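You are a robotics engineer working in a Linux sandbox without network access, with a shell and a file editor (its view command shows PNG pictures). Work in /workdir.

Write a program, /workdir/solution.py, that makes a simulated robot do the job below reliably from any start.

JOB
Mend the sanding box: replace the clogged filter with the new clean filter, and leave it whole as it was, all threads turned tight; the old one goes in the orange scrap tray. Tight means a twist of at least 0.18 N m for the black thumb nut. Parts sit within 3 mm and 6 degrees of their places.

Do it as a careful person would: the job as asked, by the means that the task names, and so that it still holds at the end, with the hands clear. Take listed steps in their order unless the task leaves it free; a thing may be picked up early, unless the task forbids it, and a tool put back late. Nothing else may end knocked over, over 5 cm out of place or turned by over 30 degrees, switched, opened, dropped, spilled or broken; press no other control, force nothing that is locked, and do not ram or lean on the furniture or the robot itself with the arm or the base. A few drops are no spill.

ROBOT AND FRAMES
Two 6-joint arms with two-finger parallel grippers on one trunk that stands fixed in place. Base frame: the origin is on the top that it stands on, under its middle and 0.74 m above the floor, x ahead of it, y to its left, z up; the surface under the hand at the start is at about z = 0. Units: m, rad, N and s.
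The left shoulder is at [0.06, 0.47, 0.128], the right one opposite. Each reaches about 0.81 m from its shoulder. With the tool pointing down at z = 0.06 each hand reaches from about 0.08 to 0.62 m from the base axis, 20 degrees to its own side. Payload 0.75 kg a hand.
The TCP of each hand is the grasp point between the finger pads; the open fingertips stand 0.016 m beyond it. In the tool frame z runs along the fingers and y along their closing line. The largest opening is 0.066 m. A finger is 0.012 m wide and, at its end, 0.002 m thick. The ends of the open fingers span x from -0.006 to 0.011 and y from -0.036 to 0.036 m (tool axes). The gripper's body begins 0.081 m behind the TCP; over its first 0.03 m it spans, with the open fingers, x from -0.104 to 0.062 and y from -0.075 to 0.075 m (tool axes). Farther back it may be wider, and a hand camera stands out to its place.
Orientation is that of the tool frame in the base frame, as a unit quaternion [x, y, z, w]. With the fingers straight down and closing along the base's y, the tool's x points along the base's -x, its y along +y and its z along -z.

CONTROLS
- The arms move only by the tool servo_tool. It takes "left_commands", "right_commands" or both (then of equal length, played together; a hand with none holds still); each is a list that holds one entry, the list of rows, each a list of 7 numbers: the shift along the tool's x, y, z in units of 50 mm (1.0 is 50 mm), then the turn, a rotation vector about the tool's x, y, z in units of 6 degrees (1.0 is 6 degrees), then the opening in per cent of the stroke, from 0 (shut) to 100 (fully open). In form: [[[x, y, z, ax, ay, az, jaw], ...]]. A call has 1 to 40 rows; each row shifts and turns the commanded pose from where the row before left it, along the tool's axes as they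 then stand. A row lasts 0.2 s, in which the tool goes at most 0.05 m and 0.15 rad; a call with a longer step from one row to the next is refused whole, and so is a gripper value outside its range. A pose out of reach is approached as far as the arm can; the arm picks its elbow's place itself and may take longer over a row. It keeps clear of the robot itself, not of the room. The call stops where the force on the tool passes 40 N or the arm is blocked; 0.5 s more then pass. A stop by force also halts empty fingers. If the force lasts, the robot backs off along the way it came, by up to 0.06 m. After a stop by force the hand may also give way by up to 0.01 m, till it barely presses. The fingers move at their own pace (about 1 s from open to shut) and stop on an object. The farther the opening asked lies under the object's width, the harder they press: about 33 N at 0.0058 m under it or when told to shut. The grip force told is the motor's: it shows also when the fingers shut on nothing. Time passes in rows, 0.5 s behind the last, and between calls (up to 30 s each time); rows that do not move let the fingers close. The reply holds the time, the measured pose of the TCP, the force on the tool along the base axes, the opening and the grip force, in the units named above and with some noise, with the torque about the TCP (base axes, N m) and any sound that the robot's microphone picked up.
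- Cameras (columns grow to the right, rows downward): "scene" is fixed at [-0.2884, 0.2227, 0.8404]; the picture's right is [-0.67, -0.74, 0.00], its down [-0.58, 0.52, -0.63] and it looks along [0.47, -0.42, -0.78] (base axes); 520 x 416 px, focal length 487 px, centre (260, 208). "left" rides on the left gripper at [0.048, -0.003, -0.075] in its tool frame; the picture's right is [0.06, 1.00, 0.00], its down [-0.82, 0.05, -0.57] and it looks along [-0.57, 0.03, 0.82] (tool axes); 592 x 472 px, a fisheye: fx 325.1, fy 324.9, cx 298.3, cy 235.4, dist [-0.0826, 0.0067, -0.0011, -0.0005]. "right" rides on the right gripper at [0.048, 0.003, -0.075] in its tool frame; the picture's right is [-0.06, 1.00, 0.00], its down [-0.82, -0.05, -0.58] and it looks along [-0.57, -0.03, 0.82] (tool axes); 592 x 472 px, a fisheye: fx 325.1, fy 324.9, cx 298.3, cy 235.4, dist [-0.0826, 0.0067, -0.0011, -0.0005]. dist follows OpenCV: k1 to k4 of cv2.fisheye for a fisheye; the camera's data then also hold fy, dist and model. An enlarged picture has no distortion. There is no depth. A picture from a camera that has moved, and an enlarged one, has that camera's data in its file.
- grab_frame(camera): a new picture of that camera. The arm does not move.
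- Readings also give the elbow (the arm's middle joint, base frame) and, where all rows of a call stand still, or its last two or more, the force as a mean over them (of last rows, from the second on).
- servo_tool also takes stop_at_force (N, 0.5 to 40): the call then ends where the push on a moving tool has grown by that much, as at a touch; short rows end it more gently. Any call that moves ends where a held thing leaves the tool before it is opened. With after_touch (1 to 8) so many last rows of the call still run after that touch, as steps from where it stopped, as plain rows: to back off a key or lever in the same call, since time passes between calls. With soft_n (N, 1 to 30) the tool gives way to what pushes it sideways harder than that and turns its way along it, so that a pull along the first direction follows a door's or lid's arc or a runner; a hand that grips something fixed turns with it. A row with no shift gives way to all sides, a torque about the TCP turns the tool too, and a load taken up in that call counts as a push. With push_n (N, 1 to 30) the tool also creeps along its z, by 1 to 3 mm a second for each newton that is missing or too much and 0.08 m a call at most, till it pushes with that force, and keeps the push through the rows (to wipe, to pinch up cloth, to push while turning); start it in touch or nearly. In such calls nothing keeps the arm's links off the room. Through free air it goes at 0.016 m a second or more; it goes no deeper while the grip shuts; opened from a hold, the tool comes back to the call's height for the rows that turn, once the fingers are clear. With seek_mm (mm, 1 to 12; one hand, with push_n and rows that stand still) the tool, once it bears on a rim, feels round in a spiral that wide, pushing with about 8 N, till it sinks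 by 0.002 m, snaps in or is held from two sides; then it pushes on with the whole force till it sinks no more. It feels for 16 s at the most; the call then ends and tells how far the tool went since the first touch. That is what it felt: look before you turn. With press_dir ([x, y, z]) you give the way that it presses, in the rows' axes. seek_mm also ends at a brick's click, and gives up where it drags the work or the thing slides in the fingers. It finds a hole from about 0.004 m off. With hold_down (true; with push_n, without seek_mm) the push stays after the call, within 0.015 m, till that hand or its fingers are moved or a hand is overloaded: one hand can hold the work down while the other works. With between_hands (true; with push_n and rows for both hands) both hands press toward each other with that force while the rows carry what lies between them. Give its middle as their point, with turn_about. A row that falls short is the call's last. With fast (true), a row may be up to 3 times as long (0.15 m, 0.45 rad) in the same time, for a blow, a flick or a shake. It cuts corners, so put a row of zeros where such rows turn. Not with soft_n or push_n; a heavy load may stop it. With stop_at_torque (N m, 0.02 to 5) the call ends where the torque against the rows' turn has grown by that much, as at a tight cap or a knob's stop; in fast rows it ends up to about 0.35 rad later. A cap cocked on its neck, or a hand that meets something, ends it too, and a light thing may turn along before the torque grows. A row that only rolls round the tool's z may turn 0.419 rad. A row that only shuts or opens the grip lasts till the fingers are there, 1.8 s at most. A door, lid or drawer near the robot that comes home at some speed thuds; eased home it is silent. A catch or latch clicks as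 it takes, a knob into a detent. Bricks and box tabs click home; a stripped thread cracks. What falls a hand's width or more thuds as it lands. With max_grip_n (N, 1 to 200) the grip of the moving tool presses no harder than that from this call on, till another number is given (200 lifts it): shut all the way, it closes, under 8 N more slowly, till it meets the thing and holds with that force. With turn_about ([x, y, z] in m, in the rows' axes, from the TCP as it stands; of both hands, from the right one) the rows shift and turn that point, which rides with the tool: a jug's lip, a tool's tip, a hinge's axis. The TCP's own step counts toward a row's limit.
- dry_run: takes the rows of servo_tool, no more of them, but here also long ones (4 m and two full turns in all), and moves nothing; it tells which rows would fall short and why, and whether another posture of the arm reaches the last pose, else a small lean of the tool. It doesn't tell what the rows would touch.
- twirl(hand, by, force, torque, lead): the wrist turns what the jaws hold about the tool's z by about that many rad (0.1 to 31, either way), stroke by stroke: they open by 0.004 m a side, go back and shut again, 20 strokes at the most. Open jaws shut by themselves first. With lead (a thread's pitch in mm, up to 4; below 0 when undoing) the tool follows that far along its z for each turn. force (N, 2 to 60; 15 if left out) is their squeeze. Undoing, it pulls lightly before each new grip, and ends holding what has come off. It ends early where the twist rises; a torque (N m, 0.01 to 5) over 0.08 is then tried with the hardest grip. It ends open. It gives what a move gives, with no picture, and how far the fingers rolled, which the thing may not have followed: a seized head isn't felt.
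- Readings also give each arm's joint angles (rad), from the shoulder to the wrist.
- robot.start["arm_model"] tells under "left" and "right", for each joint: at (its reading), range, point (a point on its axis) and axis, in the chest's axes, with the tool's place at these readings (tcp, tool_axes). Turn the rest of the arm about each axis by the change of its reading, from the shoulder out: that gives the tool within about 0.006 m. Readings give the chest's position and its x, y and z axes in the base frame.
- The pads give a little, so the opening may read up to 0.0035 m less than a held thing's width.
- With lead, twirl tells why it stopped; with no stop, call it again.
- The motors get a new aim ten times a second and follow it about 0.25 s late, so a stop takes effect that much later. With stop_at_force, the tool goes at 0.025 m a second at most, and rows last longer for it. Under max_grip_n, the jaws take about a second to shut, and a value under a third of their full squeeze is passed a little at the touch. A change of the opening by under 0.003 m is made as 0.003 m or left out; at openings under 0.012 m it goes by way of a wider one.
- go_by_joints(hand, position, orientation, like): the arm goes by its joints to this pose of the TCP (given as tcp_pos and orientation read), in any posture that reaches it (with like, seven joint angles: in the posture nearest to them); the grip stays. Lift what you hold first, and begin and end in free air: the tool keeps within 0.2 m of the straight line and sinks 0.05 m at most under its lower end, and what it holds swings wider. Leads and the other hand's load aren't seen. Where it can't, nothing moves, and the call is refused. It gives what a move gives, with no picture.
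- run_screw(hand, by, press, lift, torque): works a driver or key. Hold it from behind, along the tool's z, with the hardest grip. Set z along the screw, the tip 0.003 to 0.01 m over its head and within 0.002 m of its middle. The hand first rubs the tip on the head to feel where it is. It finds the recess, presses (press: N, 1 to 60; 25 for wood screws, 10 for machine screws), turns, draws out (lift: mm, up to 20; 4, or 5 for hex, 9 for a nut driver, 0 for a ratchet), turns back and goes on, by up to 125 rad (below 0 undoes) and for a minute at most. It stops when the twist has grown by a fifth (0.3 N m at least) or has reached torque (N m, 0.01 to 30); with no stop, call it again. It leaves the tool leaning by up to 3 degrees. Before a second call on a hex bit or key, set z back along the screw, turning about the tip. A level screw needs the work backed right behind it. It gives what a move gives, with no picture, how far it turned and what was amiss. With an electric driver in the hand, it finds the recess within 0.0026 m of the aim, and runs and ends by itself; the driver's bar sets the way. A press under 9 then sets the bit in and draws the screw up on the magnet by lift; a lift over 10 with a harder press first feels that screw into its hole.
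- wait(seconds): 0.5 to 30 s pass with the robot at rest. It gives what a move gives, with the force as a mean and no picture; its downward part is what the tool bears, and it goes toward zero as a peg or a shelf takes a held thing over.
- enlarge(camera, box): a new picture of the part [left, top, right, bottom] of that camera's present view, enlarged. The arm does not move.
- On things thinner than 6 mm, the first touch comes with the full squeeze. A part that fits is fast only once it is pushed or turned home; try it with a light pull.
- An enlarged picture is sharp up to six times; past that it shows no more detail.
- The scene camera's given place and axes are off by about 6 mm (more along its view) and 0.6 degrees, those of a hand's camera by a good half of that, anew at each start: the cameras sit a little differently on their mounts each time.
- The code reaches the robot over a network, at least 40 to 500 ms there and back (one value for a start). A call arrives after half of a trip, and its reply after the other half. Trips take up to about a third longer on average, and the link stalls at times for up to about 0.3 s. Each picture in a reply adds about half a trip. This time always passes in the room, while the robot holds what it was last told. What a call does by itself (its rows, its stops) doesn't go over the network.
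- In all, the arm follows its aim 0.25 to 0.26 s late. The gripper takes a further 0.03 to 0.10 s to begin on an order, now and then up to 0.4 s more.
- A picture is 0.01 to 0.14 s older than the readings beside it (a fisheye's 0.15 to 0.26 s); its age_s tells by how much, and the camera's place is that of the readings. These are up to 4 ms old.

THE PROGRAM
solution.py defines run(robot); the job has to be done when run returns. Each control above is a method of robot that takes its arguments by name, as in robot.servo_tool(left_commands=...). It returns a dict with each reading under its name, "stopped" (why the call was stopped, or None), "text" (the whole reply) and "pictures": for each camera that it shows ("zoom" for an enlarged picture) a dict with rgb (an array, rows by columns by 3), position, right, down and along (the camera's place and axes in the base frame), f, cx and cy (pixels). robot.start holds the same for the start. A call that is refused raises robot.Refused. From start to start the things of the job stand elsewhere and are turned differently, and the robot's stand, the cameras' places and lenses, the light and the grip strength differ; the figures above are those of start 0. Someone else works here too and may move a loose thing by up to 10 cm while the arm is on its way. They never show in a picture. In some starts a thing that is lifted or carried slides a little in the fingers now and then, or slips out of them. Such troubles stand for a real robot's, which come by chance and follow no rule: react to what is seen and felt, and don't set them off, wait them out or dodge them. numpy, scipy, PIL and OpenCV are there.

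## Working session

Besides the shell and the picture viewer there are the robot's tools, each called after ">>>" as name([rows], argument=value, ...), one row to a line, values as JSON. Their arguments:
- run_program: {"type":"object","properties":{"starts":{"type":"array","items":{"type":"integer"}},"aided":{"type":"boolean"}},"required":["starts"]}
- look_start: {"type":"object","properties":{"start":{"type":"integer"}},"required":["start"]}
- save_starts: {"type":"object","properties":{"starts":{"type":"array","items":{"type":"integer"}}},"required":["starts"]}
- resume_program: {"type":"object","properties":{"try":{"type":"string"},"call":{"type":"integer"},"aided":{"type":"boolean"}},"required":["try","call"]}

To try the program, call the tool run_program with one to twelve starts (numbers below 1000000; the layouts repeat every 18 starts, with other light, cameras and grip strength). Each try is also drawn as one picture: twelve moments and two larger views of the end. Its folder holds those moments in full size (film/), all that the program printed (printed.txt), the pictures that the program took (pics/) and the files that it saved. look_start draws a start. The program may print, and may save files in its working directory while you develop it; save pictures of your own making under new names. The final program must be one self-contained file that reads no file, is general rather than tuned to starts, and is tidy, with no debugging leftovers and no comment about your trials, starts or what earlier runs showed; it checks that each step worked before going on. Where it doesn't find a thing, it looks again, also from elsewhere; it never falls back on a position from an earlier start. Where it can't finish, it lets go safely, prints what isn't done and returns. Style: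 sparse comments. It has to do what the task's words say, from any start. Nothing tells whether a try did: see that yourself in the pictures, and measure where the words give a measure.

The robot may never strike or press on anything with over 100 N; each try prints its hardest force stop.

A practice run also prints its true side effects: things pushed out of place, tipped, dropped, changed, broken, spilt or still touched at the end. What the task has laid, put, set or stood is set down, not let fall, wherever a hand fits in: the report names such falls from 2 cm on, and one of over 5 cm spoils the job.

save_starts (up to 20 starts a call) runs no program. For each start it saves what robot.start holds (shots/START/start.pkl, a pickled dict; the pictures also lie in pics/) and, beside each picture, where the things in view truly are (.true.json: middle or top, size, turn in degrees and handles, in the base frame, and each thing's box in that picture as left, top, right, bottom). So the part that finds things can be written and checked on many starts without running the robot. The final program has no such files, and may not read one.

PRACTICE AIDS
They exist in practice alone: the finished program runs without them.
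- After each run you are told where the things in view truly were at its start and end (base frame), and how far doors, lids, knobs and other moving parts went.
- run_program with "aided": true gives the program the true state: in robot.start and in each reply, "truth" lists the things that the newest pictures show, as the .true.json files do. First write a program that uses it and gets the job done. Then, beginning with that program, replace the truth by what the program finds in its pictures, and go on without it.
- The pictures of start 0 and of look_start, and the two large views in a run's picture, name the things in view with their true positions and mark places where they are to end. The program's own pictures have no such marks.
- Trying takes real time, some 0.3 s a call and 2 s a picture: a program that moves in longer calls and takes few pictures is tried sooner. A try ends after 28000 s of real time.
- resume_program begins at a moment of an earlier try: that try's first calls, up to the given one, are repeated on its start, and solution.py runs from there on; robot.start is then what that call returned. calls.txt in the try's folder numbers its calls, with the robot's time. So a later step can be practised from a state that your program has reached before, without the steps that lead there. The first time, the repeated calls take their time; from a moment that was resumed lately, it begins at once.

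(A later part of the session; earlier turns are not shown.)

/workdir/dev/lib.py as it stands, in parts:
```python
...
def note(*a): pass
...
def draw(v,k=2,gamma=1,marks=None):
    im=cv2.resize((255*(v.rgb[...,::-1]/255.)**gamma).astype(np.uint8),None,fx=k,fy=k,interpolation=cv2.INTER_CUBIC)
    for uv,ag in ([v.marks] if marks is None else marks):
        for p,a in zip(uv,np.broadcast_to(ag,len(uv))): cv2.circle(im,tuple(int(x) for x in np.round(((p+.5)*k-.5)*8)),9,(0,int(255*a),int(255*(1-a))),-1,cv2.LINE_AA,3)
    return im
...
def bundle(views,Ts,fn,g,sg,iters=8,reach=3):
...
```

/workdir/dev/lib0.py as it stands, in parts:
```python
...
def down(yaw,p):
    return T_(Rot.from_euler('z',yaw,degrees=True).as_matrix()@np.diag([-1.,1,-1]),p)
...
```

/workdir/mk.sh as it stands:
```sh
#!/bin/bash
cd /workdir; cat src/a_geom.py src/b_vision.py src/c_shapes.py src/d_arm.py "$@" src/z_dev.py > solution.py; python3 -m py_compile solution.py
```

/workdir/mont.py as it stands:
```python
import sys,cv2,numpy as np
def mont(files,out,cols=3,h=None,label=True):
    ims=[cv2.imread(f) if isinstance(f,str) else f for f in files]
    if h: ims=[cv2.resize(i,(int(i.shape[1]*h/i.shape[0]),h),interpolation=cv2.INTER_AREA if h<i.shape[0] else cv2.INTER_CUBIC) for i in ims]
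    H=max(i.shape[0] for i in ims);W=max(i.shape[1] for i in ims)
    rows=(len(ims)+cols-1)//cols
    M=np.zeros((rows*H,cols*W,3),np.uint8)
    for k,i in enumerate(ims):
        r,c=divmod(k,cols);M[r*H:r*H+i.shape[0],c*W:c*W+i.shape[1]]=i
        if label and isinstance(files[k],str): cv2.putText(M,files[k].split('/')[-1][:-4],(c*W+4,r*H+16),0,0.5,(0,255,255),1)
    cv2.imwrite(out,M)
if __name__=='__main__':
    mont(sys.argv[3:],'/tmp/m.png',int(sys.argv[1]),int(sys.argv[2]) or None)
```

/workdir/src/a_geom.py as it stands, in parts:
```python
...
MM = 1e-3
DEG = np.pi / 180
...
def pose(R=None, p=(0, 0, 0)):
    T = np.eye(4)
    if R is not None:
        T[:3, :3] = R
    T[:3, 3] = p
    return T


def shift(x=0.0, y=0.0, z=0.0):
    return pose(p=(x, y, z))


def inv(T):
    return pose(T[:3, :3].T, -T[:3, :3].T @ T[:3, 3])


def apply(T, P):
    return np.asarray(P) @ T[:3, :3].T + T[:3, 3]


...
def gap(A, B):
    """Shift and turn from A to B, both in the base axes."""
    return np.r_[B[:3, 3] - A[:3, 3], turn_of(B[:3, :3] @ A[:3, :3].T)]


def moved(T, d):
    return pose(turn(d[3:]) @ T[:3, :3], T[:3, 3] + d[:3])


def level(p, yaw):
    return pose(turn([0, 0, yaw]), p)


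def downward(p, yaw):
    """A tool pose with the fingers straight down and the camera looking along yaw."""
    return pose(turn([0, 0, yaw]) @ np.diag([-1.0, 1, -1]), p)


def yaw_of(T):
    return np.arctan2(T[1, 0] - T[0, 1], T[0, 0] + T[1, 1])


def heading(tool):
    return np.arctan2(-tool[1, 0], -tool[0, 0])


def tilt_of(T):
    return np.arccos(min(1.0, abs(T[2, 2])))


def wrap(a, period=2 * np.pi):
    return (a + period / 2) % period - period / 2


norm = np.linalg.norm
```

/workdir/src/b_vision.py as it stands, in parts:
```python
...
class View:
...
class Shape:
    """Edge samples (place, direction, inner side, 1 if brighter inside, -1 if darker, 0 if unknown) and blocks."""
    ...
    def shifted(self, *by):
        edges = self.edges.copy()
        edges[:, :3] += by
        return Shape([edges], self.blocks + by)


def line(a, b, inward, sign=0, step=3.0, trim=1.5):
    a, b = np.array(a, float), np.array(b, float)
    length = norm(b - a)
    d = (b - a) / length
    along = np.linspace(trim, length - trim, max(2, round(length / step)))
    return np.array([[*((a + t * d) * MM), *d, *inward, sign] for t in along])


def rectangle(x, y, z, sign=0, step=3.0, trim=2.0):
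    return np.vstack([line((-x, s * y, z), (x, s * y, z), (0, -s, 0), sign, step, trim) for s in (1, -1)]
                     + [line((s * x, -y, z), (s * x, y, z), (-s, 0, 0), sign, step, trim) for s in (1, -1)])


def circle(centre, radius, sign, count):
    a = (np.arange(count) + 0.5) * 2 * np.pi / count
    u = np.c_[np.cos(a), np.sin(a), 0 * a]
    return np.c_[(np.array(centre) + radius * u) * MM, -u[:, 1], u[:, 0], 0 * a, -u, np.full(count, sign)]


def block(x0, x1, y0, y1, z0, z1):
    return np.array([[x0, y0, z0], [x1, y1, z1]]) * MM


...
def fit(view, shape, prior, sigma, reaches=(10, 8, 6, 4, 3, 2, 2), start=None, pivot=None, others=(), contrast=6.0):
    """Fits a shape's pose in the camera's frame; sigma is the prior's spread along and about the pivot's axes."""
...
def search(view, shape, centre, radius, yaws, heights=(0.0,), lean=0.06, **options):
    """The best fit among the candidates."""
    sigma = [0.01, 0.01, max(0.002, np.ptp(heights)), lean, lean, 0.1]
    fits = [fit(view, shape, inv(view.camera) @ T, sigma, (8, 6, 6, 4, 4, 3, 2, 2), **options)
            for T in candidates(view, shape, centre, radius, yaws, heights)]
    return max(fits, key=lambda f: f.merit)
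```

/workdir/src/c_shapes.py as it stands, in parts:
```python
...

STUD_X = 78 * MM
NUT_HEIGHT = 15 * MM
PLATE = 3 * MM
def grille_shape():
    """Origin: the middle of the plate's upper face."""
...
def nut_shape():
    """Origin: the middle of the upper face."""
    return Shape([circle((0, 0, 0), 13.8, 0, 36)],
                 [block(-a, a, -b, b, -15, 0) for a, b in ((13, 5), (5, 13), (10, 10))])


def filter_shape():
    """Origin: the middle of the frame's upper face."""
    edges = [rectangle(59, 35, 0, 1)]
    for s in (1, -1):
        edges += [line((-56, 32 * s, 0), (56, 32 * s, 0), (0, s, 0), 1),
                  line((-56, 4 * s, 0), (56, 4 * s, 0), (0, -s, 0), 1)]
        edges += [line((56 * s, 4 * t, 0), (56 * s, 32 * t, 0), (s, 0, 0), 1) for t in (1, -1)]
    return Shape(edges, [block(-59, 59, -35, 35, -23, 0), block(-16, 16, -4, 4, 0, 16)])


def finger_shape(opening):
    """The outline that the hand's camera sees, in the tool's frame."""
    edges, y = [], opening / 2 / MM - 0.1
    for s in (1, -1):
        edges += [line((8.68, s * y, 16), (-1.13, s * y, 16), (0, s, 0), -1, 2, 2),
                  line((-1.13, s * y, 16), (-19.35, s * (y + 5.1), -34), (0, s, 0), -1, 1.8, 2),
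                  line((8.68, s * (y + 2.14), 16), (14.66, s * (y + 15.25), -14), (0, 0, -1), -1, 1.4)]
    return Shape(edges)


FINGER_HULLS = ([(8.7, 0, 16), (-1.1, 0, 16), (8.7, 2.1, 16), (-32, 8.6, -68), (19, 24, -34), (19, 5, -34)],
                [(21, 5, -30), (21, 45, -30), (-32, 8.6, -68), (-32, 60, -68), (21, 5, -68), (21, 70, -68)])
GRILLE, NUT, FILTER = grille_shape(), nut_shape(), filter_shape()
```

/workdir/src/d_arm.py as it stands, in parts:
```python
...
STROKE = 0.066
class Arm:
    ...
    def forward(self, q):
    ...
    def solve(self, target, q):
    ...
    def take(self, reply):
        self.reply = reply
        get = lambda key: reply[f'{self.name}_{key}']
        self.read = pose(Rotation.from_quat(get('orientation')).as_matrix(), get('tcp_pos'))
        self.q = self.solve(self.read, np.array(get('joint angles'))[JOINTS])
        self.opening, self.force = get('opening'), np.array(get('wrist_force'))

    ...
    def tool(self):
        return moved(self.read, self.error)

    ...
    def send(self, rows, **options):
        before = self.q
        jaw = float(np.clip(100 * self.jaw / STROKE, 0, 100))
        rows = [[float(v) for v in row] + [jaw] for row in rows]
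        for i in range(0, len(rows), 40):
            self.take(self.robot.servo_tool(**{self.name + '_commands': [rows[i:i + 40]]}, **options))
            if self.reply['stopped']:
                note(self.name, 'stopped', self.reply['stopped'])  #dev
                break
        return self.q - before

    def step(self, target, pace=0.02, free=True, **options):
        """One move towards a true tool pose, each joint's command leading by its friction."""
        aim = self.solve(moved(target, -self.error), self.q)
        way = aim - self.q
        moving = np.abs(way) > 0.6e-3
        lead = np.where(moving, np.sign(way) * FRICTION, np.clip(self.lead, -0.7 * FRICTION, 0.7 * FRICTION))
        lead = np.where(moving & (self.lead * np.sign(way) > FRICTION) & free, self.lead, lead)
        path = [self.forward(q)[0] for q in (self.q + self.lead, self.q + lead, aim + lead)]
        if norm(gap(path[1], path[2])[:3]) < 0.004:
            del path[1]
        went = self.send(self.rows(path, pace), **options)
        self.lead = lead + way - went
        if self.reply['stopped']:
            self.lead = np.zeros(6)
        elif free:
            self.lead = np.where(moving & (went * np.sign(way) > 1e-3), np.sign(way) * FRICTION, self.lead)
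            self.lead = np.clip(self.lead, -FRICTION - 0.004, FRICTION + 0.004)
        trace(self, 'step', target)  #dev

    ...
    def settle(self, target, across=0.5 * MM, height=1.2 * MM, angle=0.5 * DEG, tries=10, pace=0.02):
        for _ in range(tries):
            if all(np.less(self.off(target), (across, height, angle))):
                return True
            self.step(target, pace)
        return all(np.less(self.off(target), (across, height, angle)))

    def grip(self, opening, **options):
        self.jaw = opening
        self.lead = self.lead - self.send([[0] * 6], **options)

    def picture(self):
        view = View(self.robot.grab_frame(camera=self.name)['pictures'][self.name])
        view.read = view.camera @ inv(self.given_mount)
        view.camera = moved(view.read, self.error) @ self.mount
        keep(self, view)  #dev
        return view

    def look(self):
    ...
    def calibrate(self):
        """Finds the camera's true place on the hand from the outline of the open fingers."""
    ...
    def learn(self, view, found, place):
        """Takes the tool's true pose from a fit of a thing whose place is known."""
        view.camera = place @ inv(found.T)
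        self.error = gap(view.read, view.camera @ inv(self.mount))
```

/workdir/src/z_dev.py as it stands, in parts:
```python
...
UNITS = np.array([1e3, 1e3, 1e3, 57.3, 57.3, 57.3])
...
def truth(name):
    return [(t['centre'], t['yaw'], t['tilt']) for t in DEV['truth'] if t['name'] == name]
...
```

View /tmp/m.png

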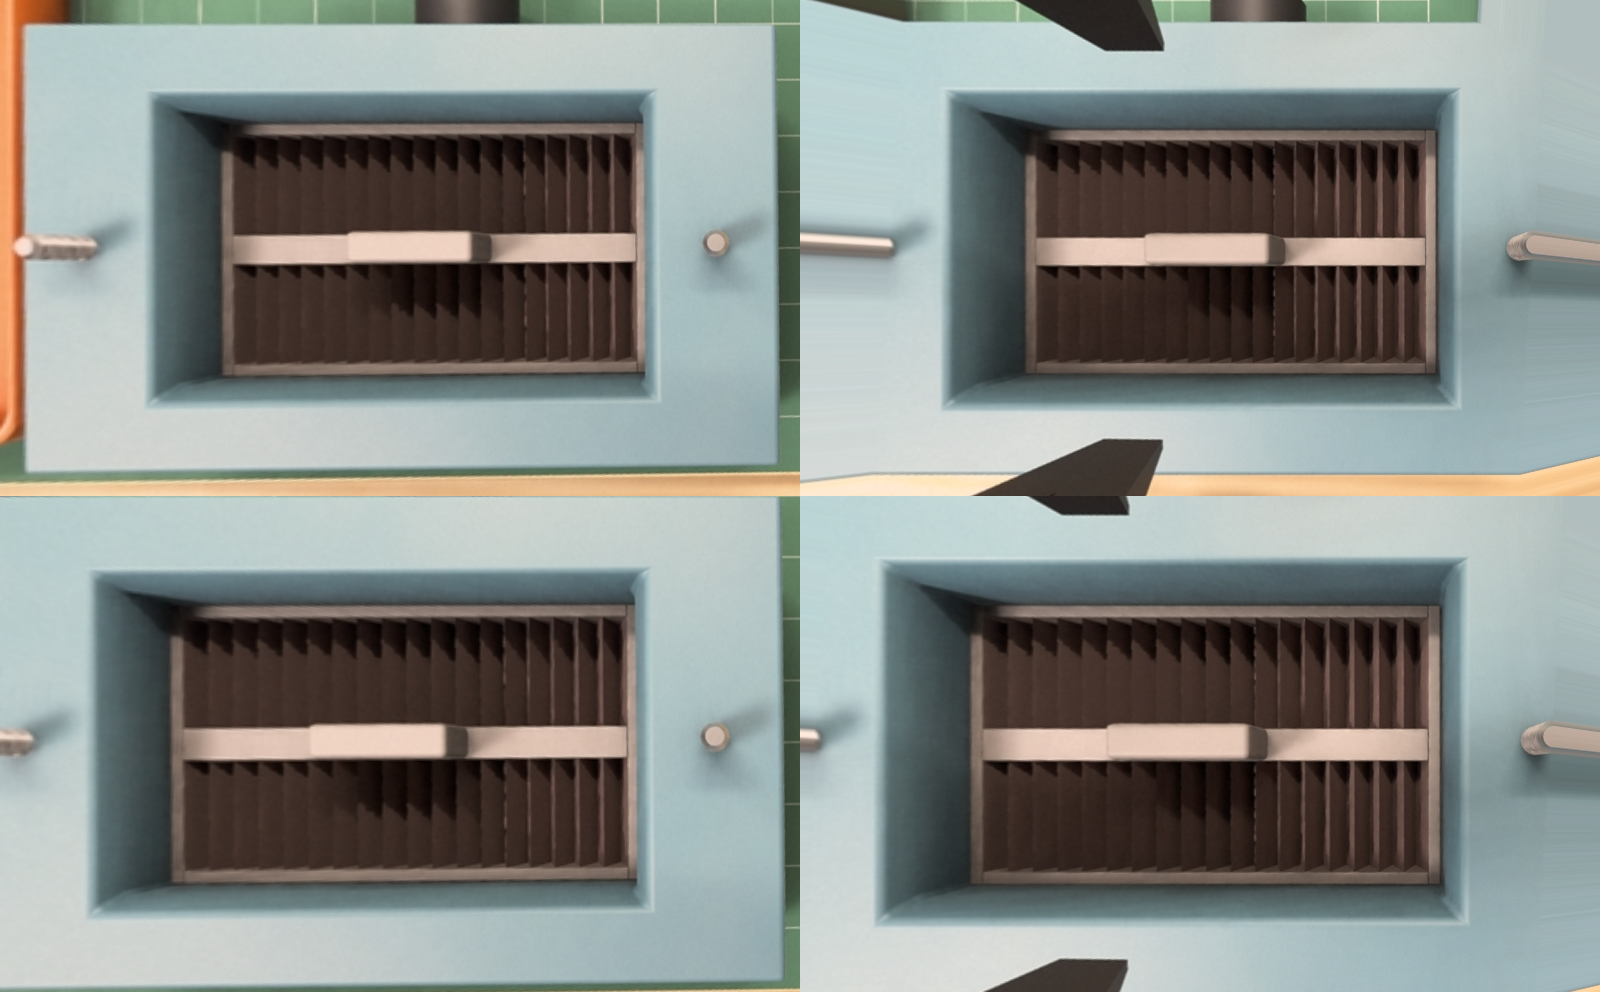

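```bash
cd /workdir; cat > dev/obox2.py <<'E'
exec(open('/workdir/dev/lib.py').read())
views,Ts=pickle.load(open('/tmp/ob.pkl','rb'))
def fn(g):
    oy,rx,ry,fz,fx,fy,ix,iy,b,tx,ty,tz,sz,sr,sx=g
    e=[rectangle(94,oy,0,0,3.03),rectangle(rx,ry,0,-1,3.03),rectangle(fx,fy,fz,1,3.03),rectangle(tx,ty,tz,0,2.07,1)]
    for s in (1,-1):
        e+=[line((-56,iy*s,fz),(56,iy*s,fz),(0,s,0),1),line((-56,b*s,fz),(56,b*s,fz),(0,-s,0),1)]
        e+=[line((ix*s,4*t,fz),(ix*s,32*t,fz),(s,0,0),1) for t in (1,-1)]
        e+=[circle((sx*s,0,sz),sr,1,12)]
    bl=[block(60,94,-56,56,-70,-3),block(-94,-60,-56,56,-70,-3),block(-94,94,36,56,-70,-3),block(-94,94,-56,-36,-70,-3),block(-15,15,-3.5,3.5,-20,-5)]
    return Shape(e,bl)
names='oy,rx,ry,fz,fx,fy,ix,iy,b,tx,ty,tz,sz,sr,sx'.split(',')
g=[56,63,39,-20,59,35,56,32,4,15.5,3.8,-3,17,2.2,78]
for reach in (6,4,3,2):
    g,Ts,rs=bundle(views,Ts,fn,g,[2]*15,5,reach);print(dict(zip(names,g.round(2))),rs)
cv2.imwrite('/tmp/m.png',np.vstack([np.hstack([draw(views[1],1.5),draw(views[3],1.5)]),np.hstack([draw(views[5],1.5),draw(views[7],1.5)])]))
E
python3 dev/obox2.py | sed 's/np.float64//g'
```

```text
{'oy': (56.02), 'rx': (62.47), 'ry': (38.61), 'fz': (-21.5), 'fx': (58.98), 'fy': (34.9), 'ix': (56.15), 'iy': (32.0), 'b': (4.03), 'tx': (15.52), 'ty': (4.04), 'tz': (-3.43), 'sz': (17.54), 'sr': (1.95), 'sx': (78.31)} [0.79 0.77 0.74 0.74 0.77 0.76 0.76 0.7 ]
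{'oy': (55.96), 'rx': (62.45), 'ry': (38.62), 'fz': (-21.52), 'fx': (58.97), 'fy': (34.9), 'ix': (56.14), 'iy': (32.01), 'b': (4.03), 'tx': (15.51), 'ty': (4.04), 'tz': (-3.41), 'sz': (17.55), 'sr': (1.95), 'sx': (78.29)} [0.83 0.82 0.75 0.74 0.76 0.76 0.76 0.72]
{'oy': (55.94), 'rx': (62.45), 'ry': (38.65), 'fz': (-21.51), 'fx': (58.97), 'fy': (34.9), 'ix': (56.14), 'iy': (32.0), 'b': (4.02), 'tx': (15.52), 'ty': (4.03), 'tz': (-3.41), 'sz': (17.57), 'sr': (1.95), 'sx': (78.3)} [0.83 0.83 0.75 0.74 0.77 0.76 0.76 0.74]
{'oy': (55.96), 'rx': (62.46), 'ry': (38.69), 'fz': (-21.53), 'fx': (59.0), 'fy': (34.92), 'ix': (56.16), 'iy': (32.03), 'b': (4.02), 'tx': (15.52), 'ty': (4.02), 'tz': (-3.36), 'sz': (17.6), 'sr': (1.95), 'sx': (78.31)} [0.83 0.82 0.75 0.74 0.77 0.76 0.76 0.75]
```

View /tmp/m.png

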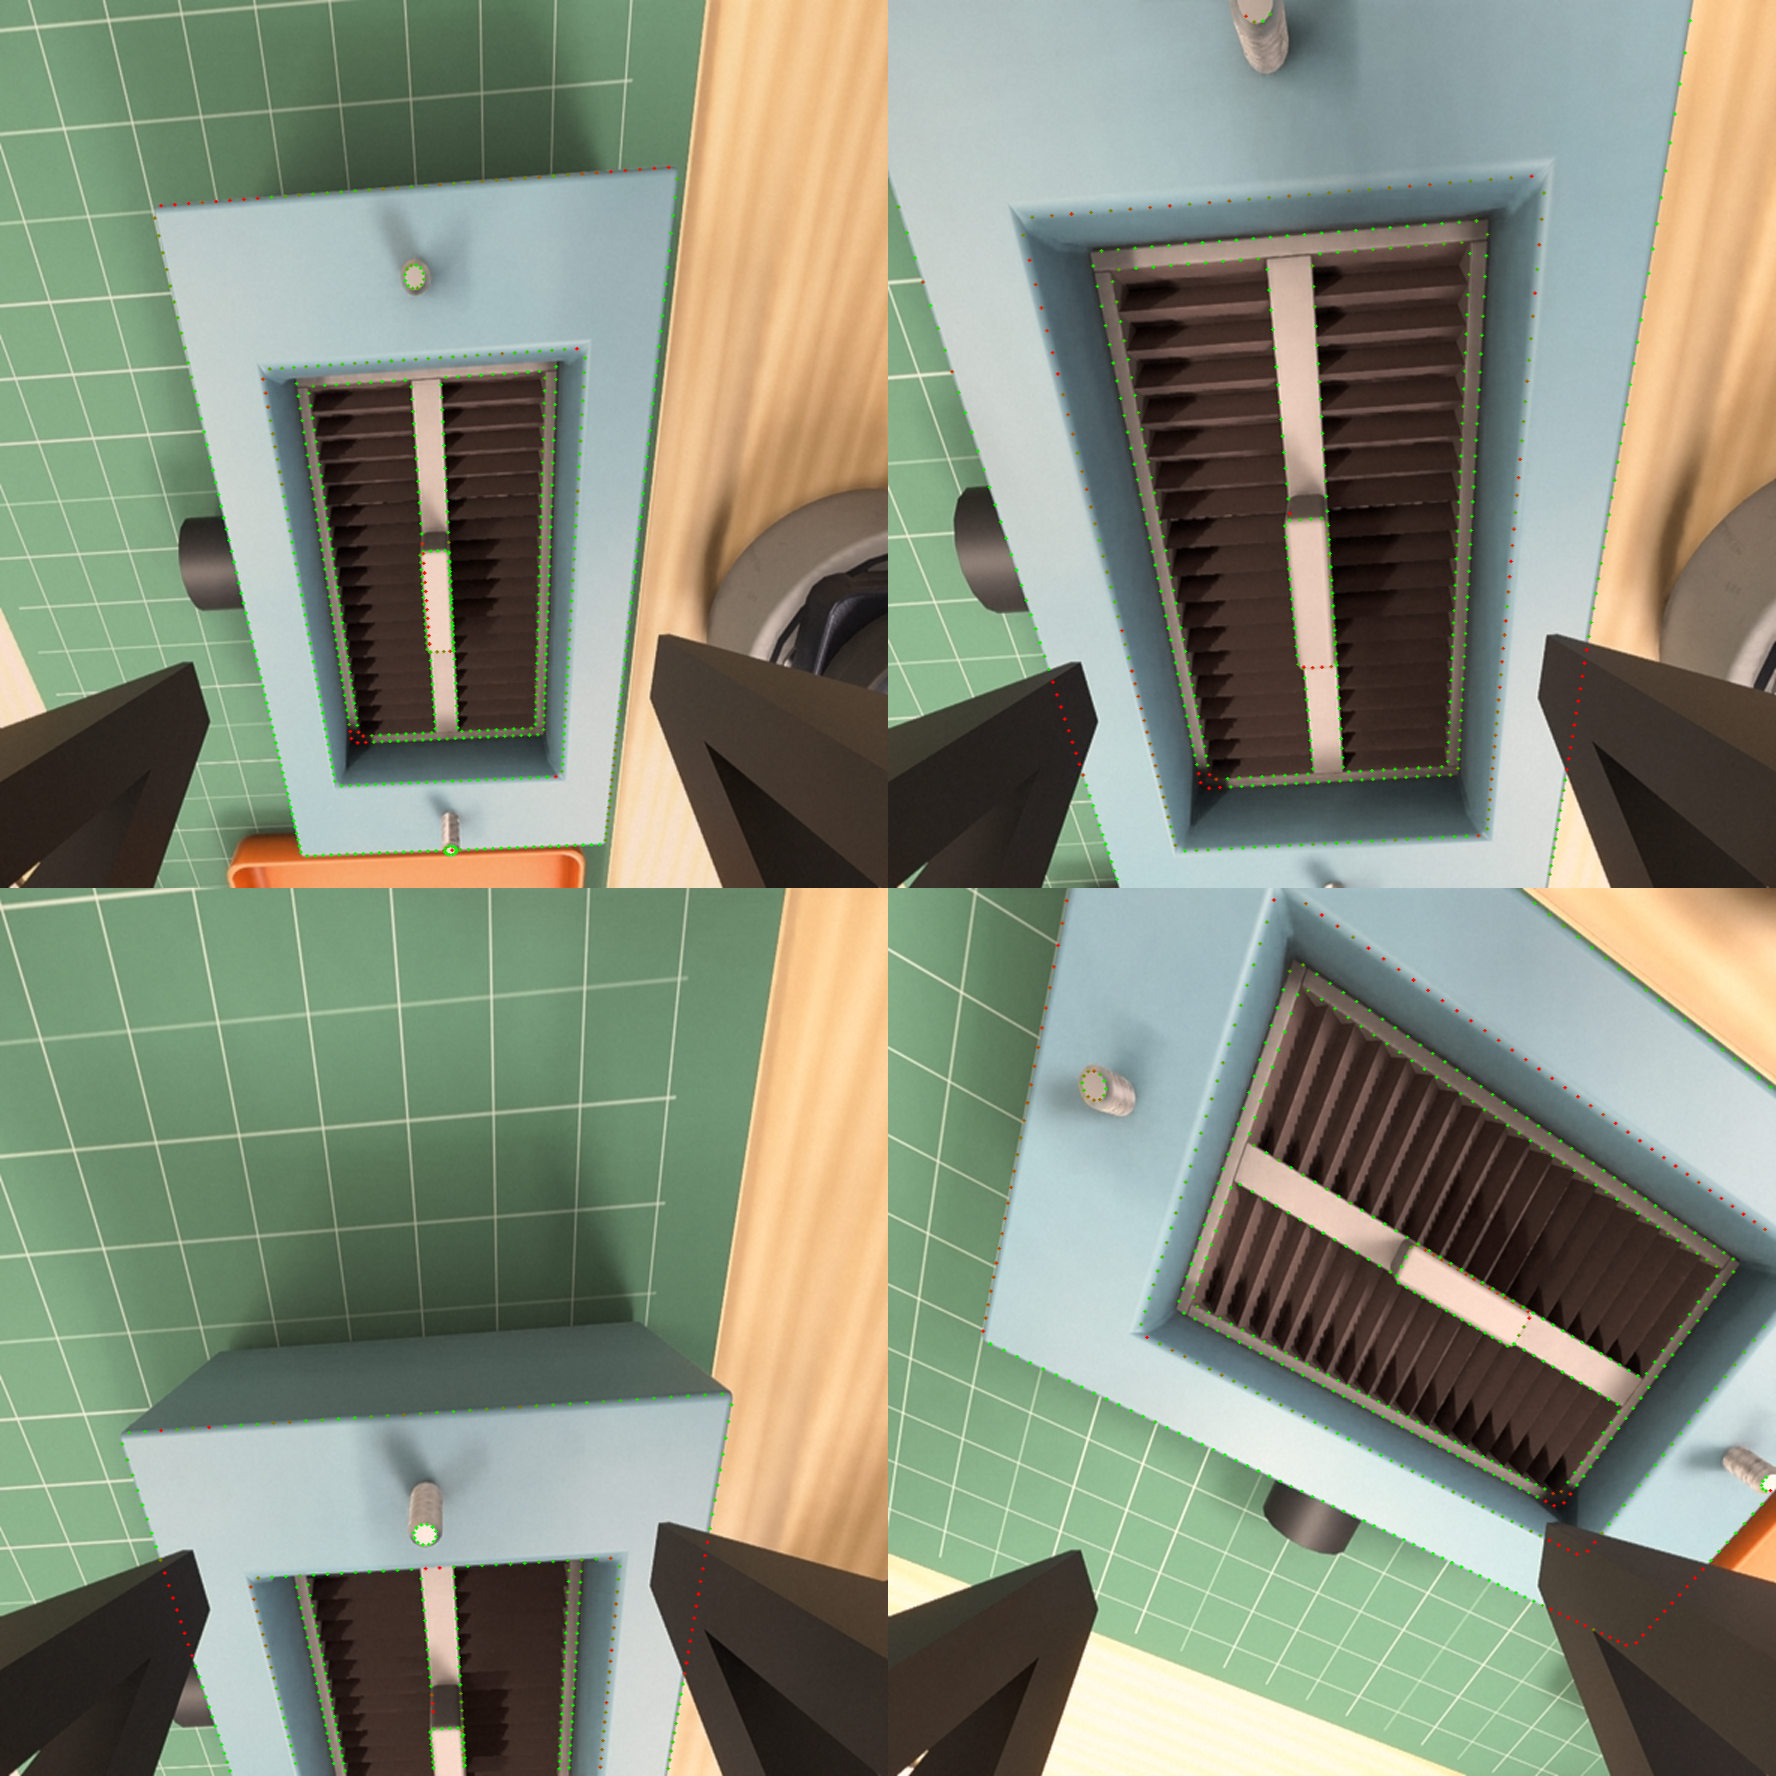

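```bash
cd /workdir; python3 mont.py 6 260 $(for s in $(seq 0 17); do echo shots/$s/pics/000_scene.png; done)
cat > /tmp/t.py <<'E'
exec(open('/workdir/dev/lib.py').read())
import time
closed=GRILLE+NUT.shifted(STUD_X,0,NUT_HEIGHT)+NUT.shifted(-STUD_X,0,NUT_HEIGHT)
for s in range(18):
    st=pickle.load(open(f'/workdir/shots/{s}/start.pkl','rb'))
    v=View(st['pictures']['scene']);t=time.time()
    f=search(v,closed,[0.25,0,0.087],0.25,np.arange(0,180,4)*DEG,lean=0.02)
    T=v.camera@f.T
    print(s,round(f.share,2),f.count,T[:3,3]*1e3,round(yaw_of(T)/DEG,1),round(tilt_of(T)/DEG,1),round(time.time()-t,1))
E
python3 /tmp/t.py
```

```text
0 0.91 573 [171.65 -44.4   86.01] 91.0 0.4 1.2
1 0.69 576 [153.68   5.64  85.72] 90.4 1.4 1.2
2 0.77 575 [165.56 -50.99  87.89] 90.1 0.9 1.2
3 0.79 558 [156.14 -34.69  87.44] 90.5 0.5 1.3
4 0.83 571 [152.13 -45.08  87.22] 90.5 0.1 1.5
5 0.87 572 [162.74 -26.56  86.13] 90.6 0.8 1.3
6 0.84 569 [155.5  -38.85  87.82] 90.3 0.4 1.3
7 0.87 558 [164.54 -38.35  87.84] 90.4 0.2 1.4
8 0.87 585 [154.82 -47.33  87.05] 89.9 0.4 1.3
9 0.73 577 [165.46 -28.72  86.51] 90.4 0.7 1.3
10 0.79 567 [164.91 -43.87  87.86] 89.6 0.2 1.2
11 0.63 573 [148.72 -39.02  86.02] 90.3 1.1 1.3
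12 0.85 572 [169.21 -40.2   88.12] 90.4 1.3 1.4
13 0.71 577 [153.68  19.35  89.87] 91.0 2.9 1.4
14 0.86 572 [163.69 -54.71  87.63] 89.8 0.9 1.4
15 0.74 584 [144.9  -66.26  85.94] 90.0 0.4 1.4
16 0.82 571 [162.18 -51.43  88.25] 90.5 0.5 1.4
17 0.78 569 [166.2  -29.18  89.03] 90.7 2.0 1.3
```

View /tmp/m.png

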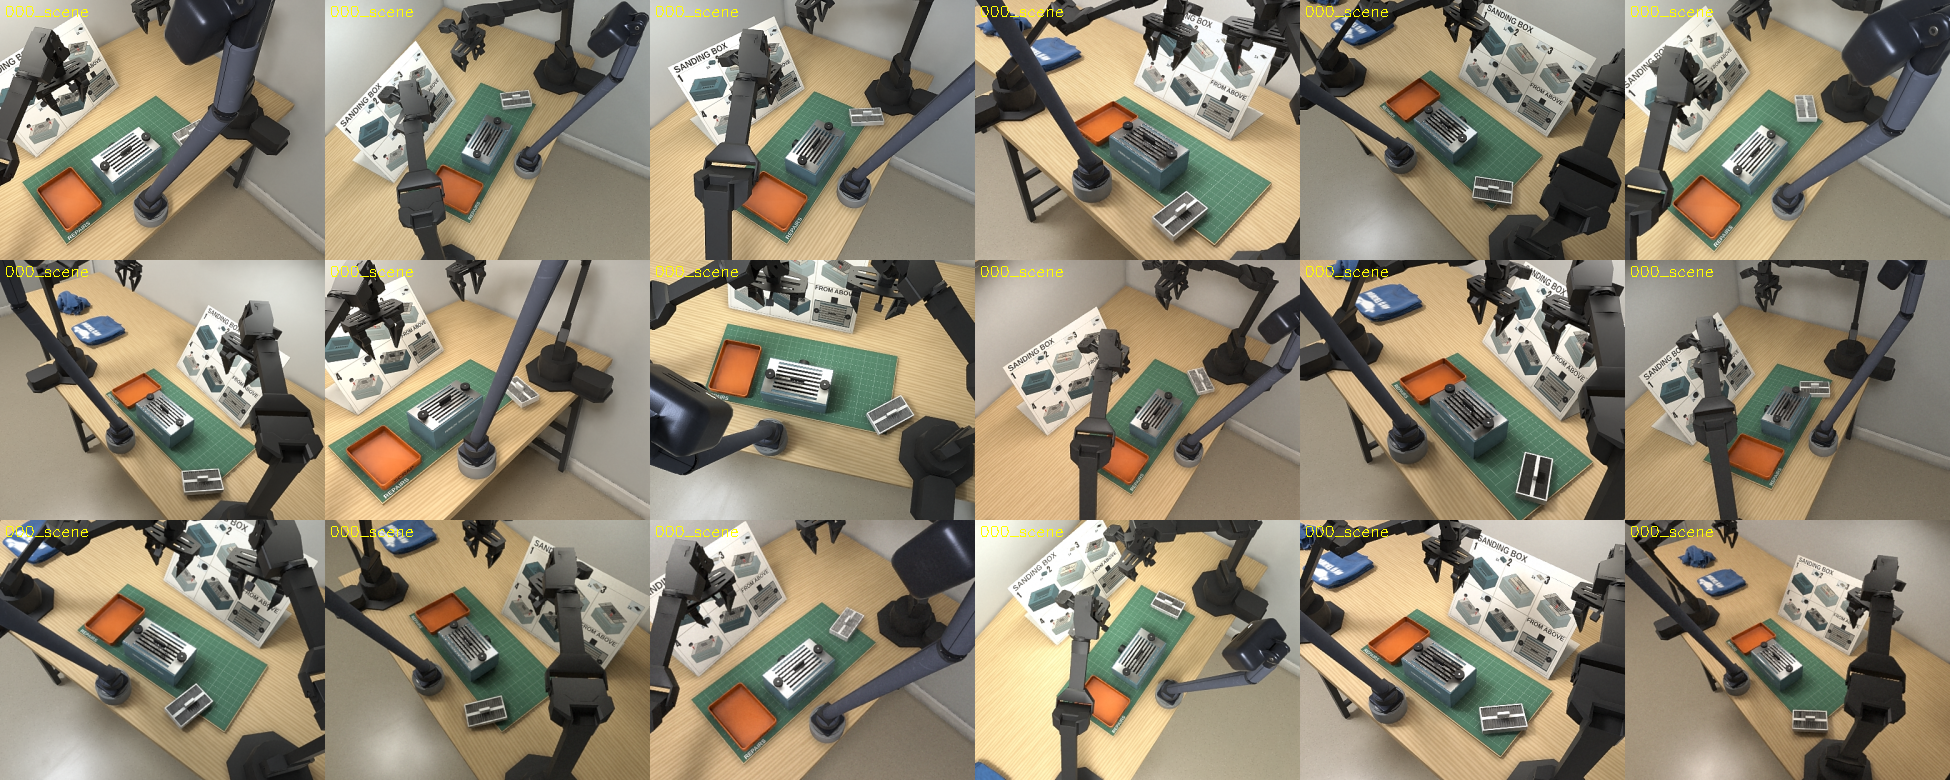

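```bash
cd /workdir; cat > /tmp/t.py <<'E'
exec(open('/workdir/dev/lib.py').read())
class R: pass
for s in range(18):
    r=R();r.start=pickle.load(open(f'/workdir/shots/{s}/start.pkl','rb'))
    print(s,[(r.start[n+'_tcp_pos'],round(heading(Arm(r,n).read)/DEG)) for n in ('left','right')])
for n in ('left','right'):
    a=Arm(r,n);print(a.limits.T, a.shoulder, a.points[0])
    print(a.forward(a.q)[1][3:,5]@a.read[:3,2])
    for p in ([.16,-.045+.078*a.side,.107],[.16,-.045,.107],[.3,-.045+.06*a.side,.03],[.1,.3*a.side,.05],[.08,.2*a.side,.05],[.27,.33*a.side,.02],[.185,.155*a.side,.05]):
        q=a.solve(downward(p,-a.side*1.2),a.q);print(p,q,np.arctan2(*(np.array(p)-a.points[0])[1::-1]))
E
python3 /tmp/t.py; sed -n 1,60p dev/e3.py | cut -c1-220
```

```text
0 [([0.29, 0.0201, 0.2486], 0), ([0.4161, -0.3847, 0.2515], 0)]
1 [([0.3136, 0.1648, 0.2508], 0), ([0.3161, -0.1602, 0.2507], 0)]
2 [([0.2891, 0.025, 0.2494], 0), ([0.3059, -0.285, 0.3331], 0)]
3 [([0.2895, 0.0193, 0.2493], 0), ([0.2732, -0.2256, 0.3279], 0)]
4 [([0.3507, 0.054, 0.2493], 0), ([0.371, -0.385, 0.2518], 0)]
5 [([0.2898, 0.0204, 0.249], 0), ([0.3588, -0.3008, 0.2848], 0)]
6 [([0.3969, 0.4699, 0.297], 0), ([0.278, -0.2194, 0.3017], 0)]
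7 [([0.2884, 0.0346, 0.249], 0), ([0.3545, -0.3466, 0.2517], 0)]
8 [([0.2881, 0.0345, 0.2485], 0), ([0.2845, -0.2112, 0.3113], 0)]
9 [([0.2882, 0.0362, 0.2494], 0), ([0.2805, -0.3106, 0.3462], 0)]
10 [([0.2888, 0.0336, 0.249], 0), ([0.2904, -0.2027, 0.2999], 0)]
11 [([0.3471, 0.0745, 0.2492], 0), ([0.4036, -0.3822, 0.2506], 0)]
12 [([0.2901, 0.0175, 0.2493], 0), ([0.273, -0.2251, 0.3054], 0)]
13 [([0.3244, 0.1432, 0.2506], 0), ([0.3172, -0.1571, 0.2503], 0)]
14 [([0.3489, 0.0654, 0.2492], 0), ([0.307, -0.2847, 0.2995], 0)]
15 [([0.2898, 0.0156, 0.2495], 0), ([0.2781, -0.2194, 0.3027], 0)]
16 [([0.2891, 0.0253, 0.2482], 0), ([0.3719, -0.3638, 0.2517], 0)]
17 [([0.3001, 0.4704, 0.3178], 0), ([0.3053, -0.2864, 0.3215], 0)]
[[-3.05 -1.82  0.03 -3.05 -1.83 -3.05]
 [ 3.05  1.22  3.11  3.05  2.2   3.05]] [0.06 0.47 0.13] [0.06 0.47 0.08]
-0.9999996795886562
[0.16, 0.033, 0.107] [1.35 0.35 1.49 0.   1.29 0.14] -1.3454398346201357
[0.16, -0.045, 0.107] [1.38 0.64 1.03 0.   1.48 0.18] -1.3786651588926349
[0.3, 0.015, 0.03] [ 1.09  0.66  1.24  0.    1.24 -0.12] -1.0851115915624394
[0.1, 0.3, 0.05] [ 1.34 -0.42  2.62  0.    0.94  0.14] -1.3386896529217616
[0.08, 0.2, 0.05] [ 1.5  -0.09  2.31  0.    0.92  0.29] -1.4961714368997217
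[0.27, 0.33, 0.02] [ 0.59 -0.07  2.42 -0.    0.79 -0.61] -0.5876687621434278
[0.185, 0.155, 0.05] [ 1.19  0.11  2.06  0.    0.97 -0.01] -1.19254029318678
[[-3.05 -1.82  0.03 -3.05 -1.83 -3.05]
 [ 3.05  1.22  3.11  3.05  2.2   3.05]] [ 0.06 -0.47  0.13] [ 0.06 -0.47  0.08]
0.999999676674675
[0.16, -0.123, 0.107] [1.29 0.08 1.88 0.   1.18 0.09] 1.2906963732869414
[0.16, -0.045, 0.107] [1.34 0.32 1.55 0.   1.27 0.14] 1.3401122788130897
[0.3, -0.105, 0.03] [ 0.99  0.42  1.67 -0.    1.05 -0.21] 0.9894723490707358
[0.1, -0.3, 0.05] [ 1.34 -0.42  2.62  0.    0.94  0.14] 1.3407224394010544
[0.08, -0.2, 0.05] [ 1.5  -0.09  2.31  0.    0.92  0.3 ] 1.4975433330278327
[0.27, -0.33, 0.02] [ 0.59 -0.07  2.42 -0.    0.79 -0.61] 0.5883368942888966
[0.185, -0.155, 0.05] [ 1.19  0.11  2.06 -0.    0.97 -0.01] 1.1935193092881529
def run(robot):
    Arm.show=lambda s,t:LOG.append(dict(k='mv',n=s.n,cmd=s.cmd.copy(),T=s.T.copy(),q=s.last[s.n+'_joint angles'],F=s.last[s.n+'_wrist_force'],tag=getattr(s,'tag','')))
    for n,s in (('left',1),('right',-1)):
        A=Arm(robot,n);K=Kin(robot.start['arm_model'][n])
        A.go(down(0,[0.22,0.2*s,0.25]))
        A.go(down(-90*s,[0.16,-0.045+0.078*s,0.17]),tail=3)
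        q0=K.ik(A.cmd,np.array(A.last[n+'_joint angles'])[IDX]);A.tag='sweep'
        seq=list(range(0,40,4))+list(range(40,-40,-4))+list(range(-40,40,4))+list(range(40,0,-2))
        for d in seq: A.go(K.fk(q0+d*1e-3*np.array([.5,1,-1,1,1,1])))
        A.tag='wait'
        for i in range(4):A.wait(2)
        A.tag=''
        A.go(down(0,[0.27,0.30*s,0.26]))
    save();pickle.dump(robot.start['arm_model'],open('am.pkl','wb'))
```

```bash
cd /workdir; python3 - <<'E'
import re
p='src/c_shapes.py';s=open(p).read()
s=s[:s.index('def filter_shape')]+'''def filter_shape():
    """Origin: the middle of the frame's upper face."""
    edges = [rectangle(59, 34.9, 0, 1)]
    for s in (1, -1):
        edges += [line((-56, 32 * s, 0), (56, 32 * s, 0), (0, s, 0), 1),
                  line((-56, 4 * s, 0), (56, 4 * s, 0), (0, -s, 0), 1),
                  line((-15, 4 * s, 18), (15, 4 * s, 18), (0, -s, 0), 1)]
        edges += [line((56.1 * s, 4 * t, 0), (56.1 * s, 32 * t, 0), (s, 0, 0), 1) for t in (1, -1)]
    return Shape(edges, [block(-59, 59, -35, 35, -20.5, 0), block(-16, 16, -4, 4, 0, 18)])


def stud_shape():
    """Origin: the middle of the tip."""
    return Shape([circle((0, 0, 0), 1.95, 1, 12)])


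def box_shape():
    """Origin: the middle of the upper face."""
    walls = [block(60, 94, -56, 56, -74, -2), block(-94, -60, -56, 56, -74, -2),
             block(-94, 94, 36, 56, -74, -2), block(-94, 94, -56, -36, -74, -2)]
    body = Shape([rectangle(94, 56, 0), rectangle(62.5, 38.7, 0, -1, 4)], walls)
    return body + STUD.shifted(STUD_X, 0, STUD_HEIGHT) + STUD.shifted(-STUD_X, 0, STUD_HEIGHT)


def tray_shape():
    """Origin: the middle of the rim's upper face."""
    return Shape([rectangle(85, 60, 0, 0, 4, 12), rectangle(82, 57, 0, 0, 4, 10)])


'''+s[s.index('def finger_shape'):]
s=s.replace('GRILLE, NUT, FILTER = grille_shape(), nut_shape(), filter_shape()','''STUD = stud_shape()
GRILLE, NUT, FILTER, BOX, TRAY = grille_shape(), nut_shape(), filter_shape(), box_shape(), tray_shape()''')
s=s.replace('''STUD_X = 78 * MM
''','''BOX_HEIGHT = 74 * MM
POCKET = 21.5 * MM  # from the top of the box down to the frame of a seated filter
STUD_X, STUD_HEIGHT = 78 * MM, 17.5 * MM
''')
open(p,'w').write(s)

p='src/d_arm.py';s=open(p).read()
s=s.replace('''        jaw = float(np.clip(100 * self.jaw / STROKE, 0, 100))
        rows = [[float(v) for v in row] + [jaw] for row in rows]
''','''        jaw = float(np.clip(100 * self.jaw / STROKE, 0, 100))
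        rows = [[float(v) for v in row] + [jaw] for row in rows]
''')
s=s.replace('''    def step(self, target, pace=0.02, free=True, **options):
        """One move towards a true tool pose, each joint's command leading by its friction."""
        aim = self.solve(moved(target, -self.error), self.q)
''','''    def wrist(self, target):
        """The roll joint's angle at a pose with the fingers down."""
        x, y = target[:2, 3] - self.shoulder[:2]
        return self.side * wrap(heading(target) - np.arctan2(y, x))

    def joints(self, target):
        aim = moved(target, -self.error)
        x, y = aim[:2, 3] - self.shoulder[:2]
        return self.solve(aim, np.r_[-self.side * np.arctan2(y, x), self.q[1:5], self.wrist(aim)])

    def step(self, target, pace=0.02, free=True, **options):
        """One move towards a true tool pose, each joint's command leading by its friction."""
        aim = self.joints(target)
''')
s=s.replace('''        if norm(gap(path[1], path[2])[:3]) < 0.004:
            del path[1]
''','''        if abs(way[5]) > 1.5:
            middle = self.forward((self.q + aim) / 2 + lead)[0]
            path.insert(2, pose(middle[:3, :3], (path[1][:3, 3] + path[2][:3, 3]) / 2))
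        elif norm(gap(path[1], path[2])[:3]) < 0.004:
            del path[1]
''')
s=s.replace('''    def picture(self):''','''    def roll(self, angle, pace=0.415, **options):
        """Rolls the wrist; a positive angle drives a right-hand thread in."""
        count = int(np.ceil(abs(angle) / pace))
        went = self.send([[0, 0, 0, 0, 0, angle / count / (6 * DEG)]] * count, **options)
        self.lead = self.lead - went
        self.lead[5] -= self.side * angle
        if self.reply['stopped']:
            self.lead = np.zeros(6)
        return -self.side * went[5]

    def picture(self):''')
open(p,'w').write(s)
E
cat > src/e_job.py <<'E'


# ---------------------------------------------------------------- the job

class Part:
    def __init__(self, name, shape, height, width=None, reach=None, round=False):
        self.name, self.shape, self.round = name, shape, round
        self.height = height  # of its origin over its foot
        self.width = width  # the opening that holds it
        self.reach = reach  # height of the TCP over its origin in a grip
        self.place = None
        self.held = None  # its pose in the tool's frame
        self.others = lambda: []


class Job:
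    def __init__(self, robot):
        self.robot = robot
        self.left, self.right = self.arms = Arm(robot, 'left'), Arm(robot, 'right')
        self.box = Part('box', BOX, BOX_HEIGHT)
        self.grille = Part('grille', GRILLE, PLATE, 5.3 * MM, 19.5 * MM)
        self.old, self.new = (Part(name, FILTER, 20.5 * MM, 7.3 * MM, 19.5 * MM) for name in ('old', 'new'))
        self.tray = Part('tray', TRAY, 25 * MM)
        self.nuts = {arm: Part('nut', NUT, NUT_HEIGHT, 27.3 * MM, 6.5 * MM, True) for arm in self.arms}
E
cat > dev/e6.py <<'E'
def say(a,r):
    a.take(r);a.lead[:]=0
    t=r['text'].split('\n')
    note('REPLY',r['stopped'],[x for x in t if not x.startswith(('left_','right_','chest','clock'))],a.tool[:3,3]*1e3,'tilt',tilt_of(a.tool)/DEG,'head',heading(a.tool)/DEG,'op',a.opening*1e3,a.force,r[a.name+'_moment'],truth('black thumb nut'))
    return r['text']
def main(robot):
  closed=GRILLE+NUT.shifted(STUD_X,0,NUT_HEIGHT)+NUT.shifted(-STUD_X,0,NUT_HEIGHT)
  v=View(robot.start['pictures']['scene'])
  f=search(v,closed,[0.25,0,0.087],0.25,np.arange(0,180,4)*DEG,lean=0.02);T=v.camera@f.T
  W=level([T[0,3],T[1,3],0.087],wrap(yaw_of(T)+np.pi/2,np.pi)-np.pi/2)
  tr=[t for t in robot.start['truth'] if t['name']=='slatted grille'][0]['centre'];W[:2,3]=tr[:2]
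  Y=yaw_of(W);SIG=[.005]*3+[.03]*3
  arms={}
  for n in ('left','right'):
    a=arms[n]=Arm(robot,n);s=a.side
    a.step(downward([0.27,0.3*s,0.26],0));a.step(downward([0.27,0.34*s,0.15],0));a.calibrate()
    a.step(downward([0.24,0.33*s,0.22],0))
  def zoom(a,box=[200,90,400,290]): robot.enlarge(camera=a.name,box=box)
  def fix(a,shape=GRILLE,P=None,others=(),wide=False):
    P=W if P is None else P
    v=a.look()
    if wide:f=search(v,shape,P[:3,3],0.04,yaw_of(P)+np.arange(-9,10,3)*DEG,(-.014,-.007,0,.007,.014))
    else:f=fit(v,shape,inv(v.camera)@P,SIG,others=others)
    a.learn(v,f,P);note('fix',a.name,f.share,f.count,a.error*UNITS);return v
  def nutfit(v,P):
    f=fit(v,NUT,inv(v.camera)@P,[.003,.003,.004,.002,.002,.002]);T=v.camera@f.T
    note('nut',f.share,f.count,(inv(W)@T)[:3,3]*1e3,truth('black thumb nut'));return T
  def lower(a,target,pace=.004):
    a.settle(shift(z=.012)@target,.001,.002)
    a.step(shift(z=-.005)@target,pace,False);note('lower',gap(target,a.tool)*UNITS,a.force)
    a.step(shift(z=-.005)@target,pace,False);note('lower',gap(target,a.tool)*UNITS,a.force)
  spot={};mat=W[2,3]-.077
  for n in ('left','right'):
    a=arms[n];s=a.side;H=Y+(0 if s==1 else np.pi)
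    a.settle(downward(apply(W,[-.05*s,0,.13]),H),.004,.004,.05);fix(a,closed,wide=True)
    at=lambda z,yaw=H:downward(apply(W,[-STUD_X*s,0,z]),yaw)
    a.jaw=0.04
    a.settle(at(0.05),.002,.002);fix(a);a.settle(at(0.036));v=fix(a);N=nutfit(v,W@shift(-STUD_X*s,0,.015))
    a.step(at(.028),.005);a.settle(at(.0215));fix(a)
    for sg in (1,-1):
        r=robot.dry_run(**{n+'_commands':[[[0,0,0,0,0,sg*.2/(6*DEG),60]]*15]});note('dry',a.q[5],sg,r['text'][:600])
    top=.015;Q=2.7
    for k in range(9):
        a.roll(Q+s*a.q[5])
        a.settle(at(top+.0065,heading(a.tool)),.0007,.0012,.7*DEG)
        v=fix(a,others=[(NUT,inv(a.tool@a.mount)@N)]);N=nutfit(v,N);top=N[2,3]-W[2,3]
        a.grip(0);op=a.opening;r=a.roll(-2*Q);note('stroke',k,r,op*1e3,a.opening*1e3,(inv(W)@a.tool)[:3,3]*1e3,a.force,a.reply[n+'_moment'],a.reply['stopped'])
        a.grip(.037)
    a.roll(s*a.q[5]);a.settle(at(top+.0065));v=fix(a);N=nutfit(v,N);zoom(a)
    a.grip(0);v=fix(a);N=nutfit(v,N)
    for dz in (.004,.01,.02):
        a.step(at(top+.0065+dz),.004);v=fix(a);nutfit(v,a.tool@inv(downward([0,0,.0065],H))@level([0,0,0],0));zoom(a)
    a.step(at(.07))
    spot[n]=apply(W,[-.06*s,.14,-.077+.015]);P=lambda z:downward(spot[n]+[0,0,z],H)
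    a.settle(P(.13),.004,.004);a.look();lower(a,P(.0065));a.look();a.grip(.04);a.look();zoom(a);note(truth('black thumb nut'))
    a.step(P(.035),.01);a.look();zoom(a);a.step(P(.08));a.look();a.step(P(.15));a.look()
    a.step(at(.09));a.settle(at(.05));fix(a);zoom(a,[200,40,400,240]);a.step(at(.12))
    if n=='right':a.step(downward([0.24,0.33*s,0.22],0))
  a=arms['left'];s=1;H=Y
  at=lambda z,dx=0:downward(apply(W,[0.0038+dx,0,z]),H)
  a.jaw=.066;a.settle(at(.1,-.03),.002,.002);fix(a);zoom(a,[170,0,430,260]);a.jaw=.025;a.settle(at(.04));fix(a);a.step(at(.027),.005);a.settle(at(.0195));fix(a)
  a.grip(0);note('op',a.opening*1e3);fix(a);zoom(a,[150,100,450,400])
  for z in (.025,.035,.045):
      a.step(at(z),.005);a.look();note(truth('slatted grille'))
  zoom(a,[240,250,360,370]);a.step(at(.06))
  GP=level(apply(W,[-.37,.11,-.087+.003]),Y+np.pi/2);g=lambda z:downward(apply(GP,[.0038,0,z]),yaw_of(GP))
  a.step(g(.13));a.look();lower(a,g(.0195));a.look();a.grip(.025);a.look();a.step(g(.06),.01);a.look();a.jaw=.066;a.step(g(.12));a.look();zoom(a,[150,0,450,300]);note(truth('slatted grille'))
  TP=apply(W,[-.2,.025,-.073]);a.step(downward(TP+[0,0,.2],0));a.look();a.step(downward(TP+[0,.05,.15],H));a.look()
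  B=W@shift(z=-PLATE);F=B@shift(z=-POCKET)
  a.settle(at(.08,-.02),.003,.003);fix(a,BOX+FILTER.shifted(0,0,-POCKET),B,wide=True)
  a.settle(at(.03));fix(a,BOX,B)
  ft=lambda z:downward(apply(F,[.0038,0,z]),H)
  a.jaw=.025;a.settle(ft(.04));fix(a,FILTER,F);a.step(ft(.027),.005);a.settle(ft(.0195));fix(a,FILTER,F);a.grip(0);note('op',a.opening*1e3);a.look()
  for z in (.03,.045,.06,.075,.095):
      a.step(ft(z),.005);a.look();note(truth('clogged filter'),a.force)
  a.step(downward(apply(W,[-.1,0,.08]),0));a.look()
  t=lambda z:downward(TP+[.0038,0,.0205+z],0)
  a.step(t(.13));a.look();lower(a,t(.0195));a.look();a.grip(.025);a.step(t(.06),.01);a.look();a.jaw=.066;a.step(t(.14));a.look();note(truth('clogged filter'))
  a.step(downward([0.24,0.33,0.22],0))
  a=arms['right'];H=Y+np.pi
  a.jaw=.066;a.settle(downward(apply(W,[.02,0,.08]),H),.003,.003);fix(a,BOX,B,wide=True);zoom(a,[150,0,450,300]);a.settle(downward(apply(W,[-.0038,0,.05]),H));fix(a,BOX,B)
  a.step(downward([.13,-.28,.255],0));a.look()
  pickle.dump(dict(W=W,spot=spot,GP=GP,TP=TP,arms={n:dict(mount=a.mount,error=a.error,lead=a.lead) for n,a in arms.items()},start={k:robot.start[k] for k in ('arm_model','chest axes','chest position')}),open('state.pkl','wb'))
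E
./mk.sh dev/e6.py && echo ok
```

```text
ok
```

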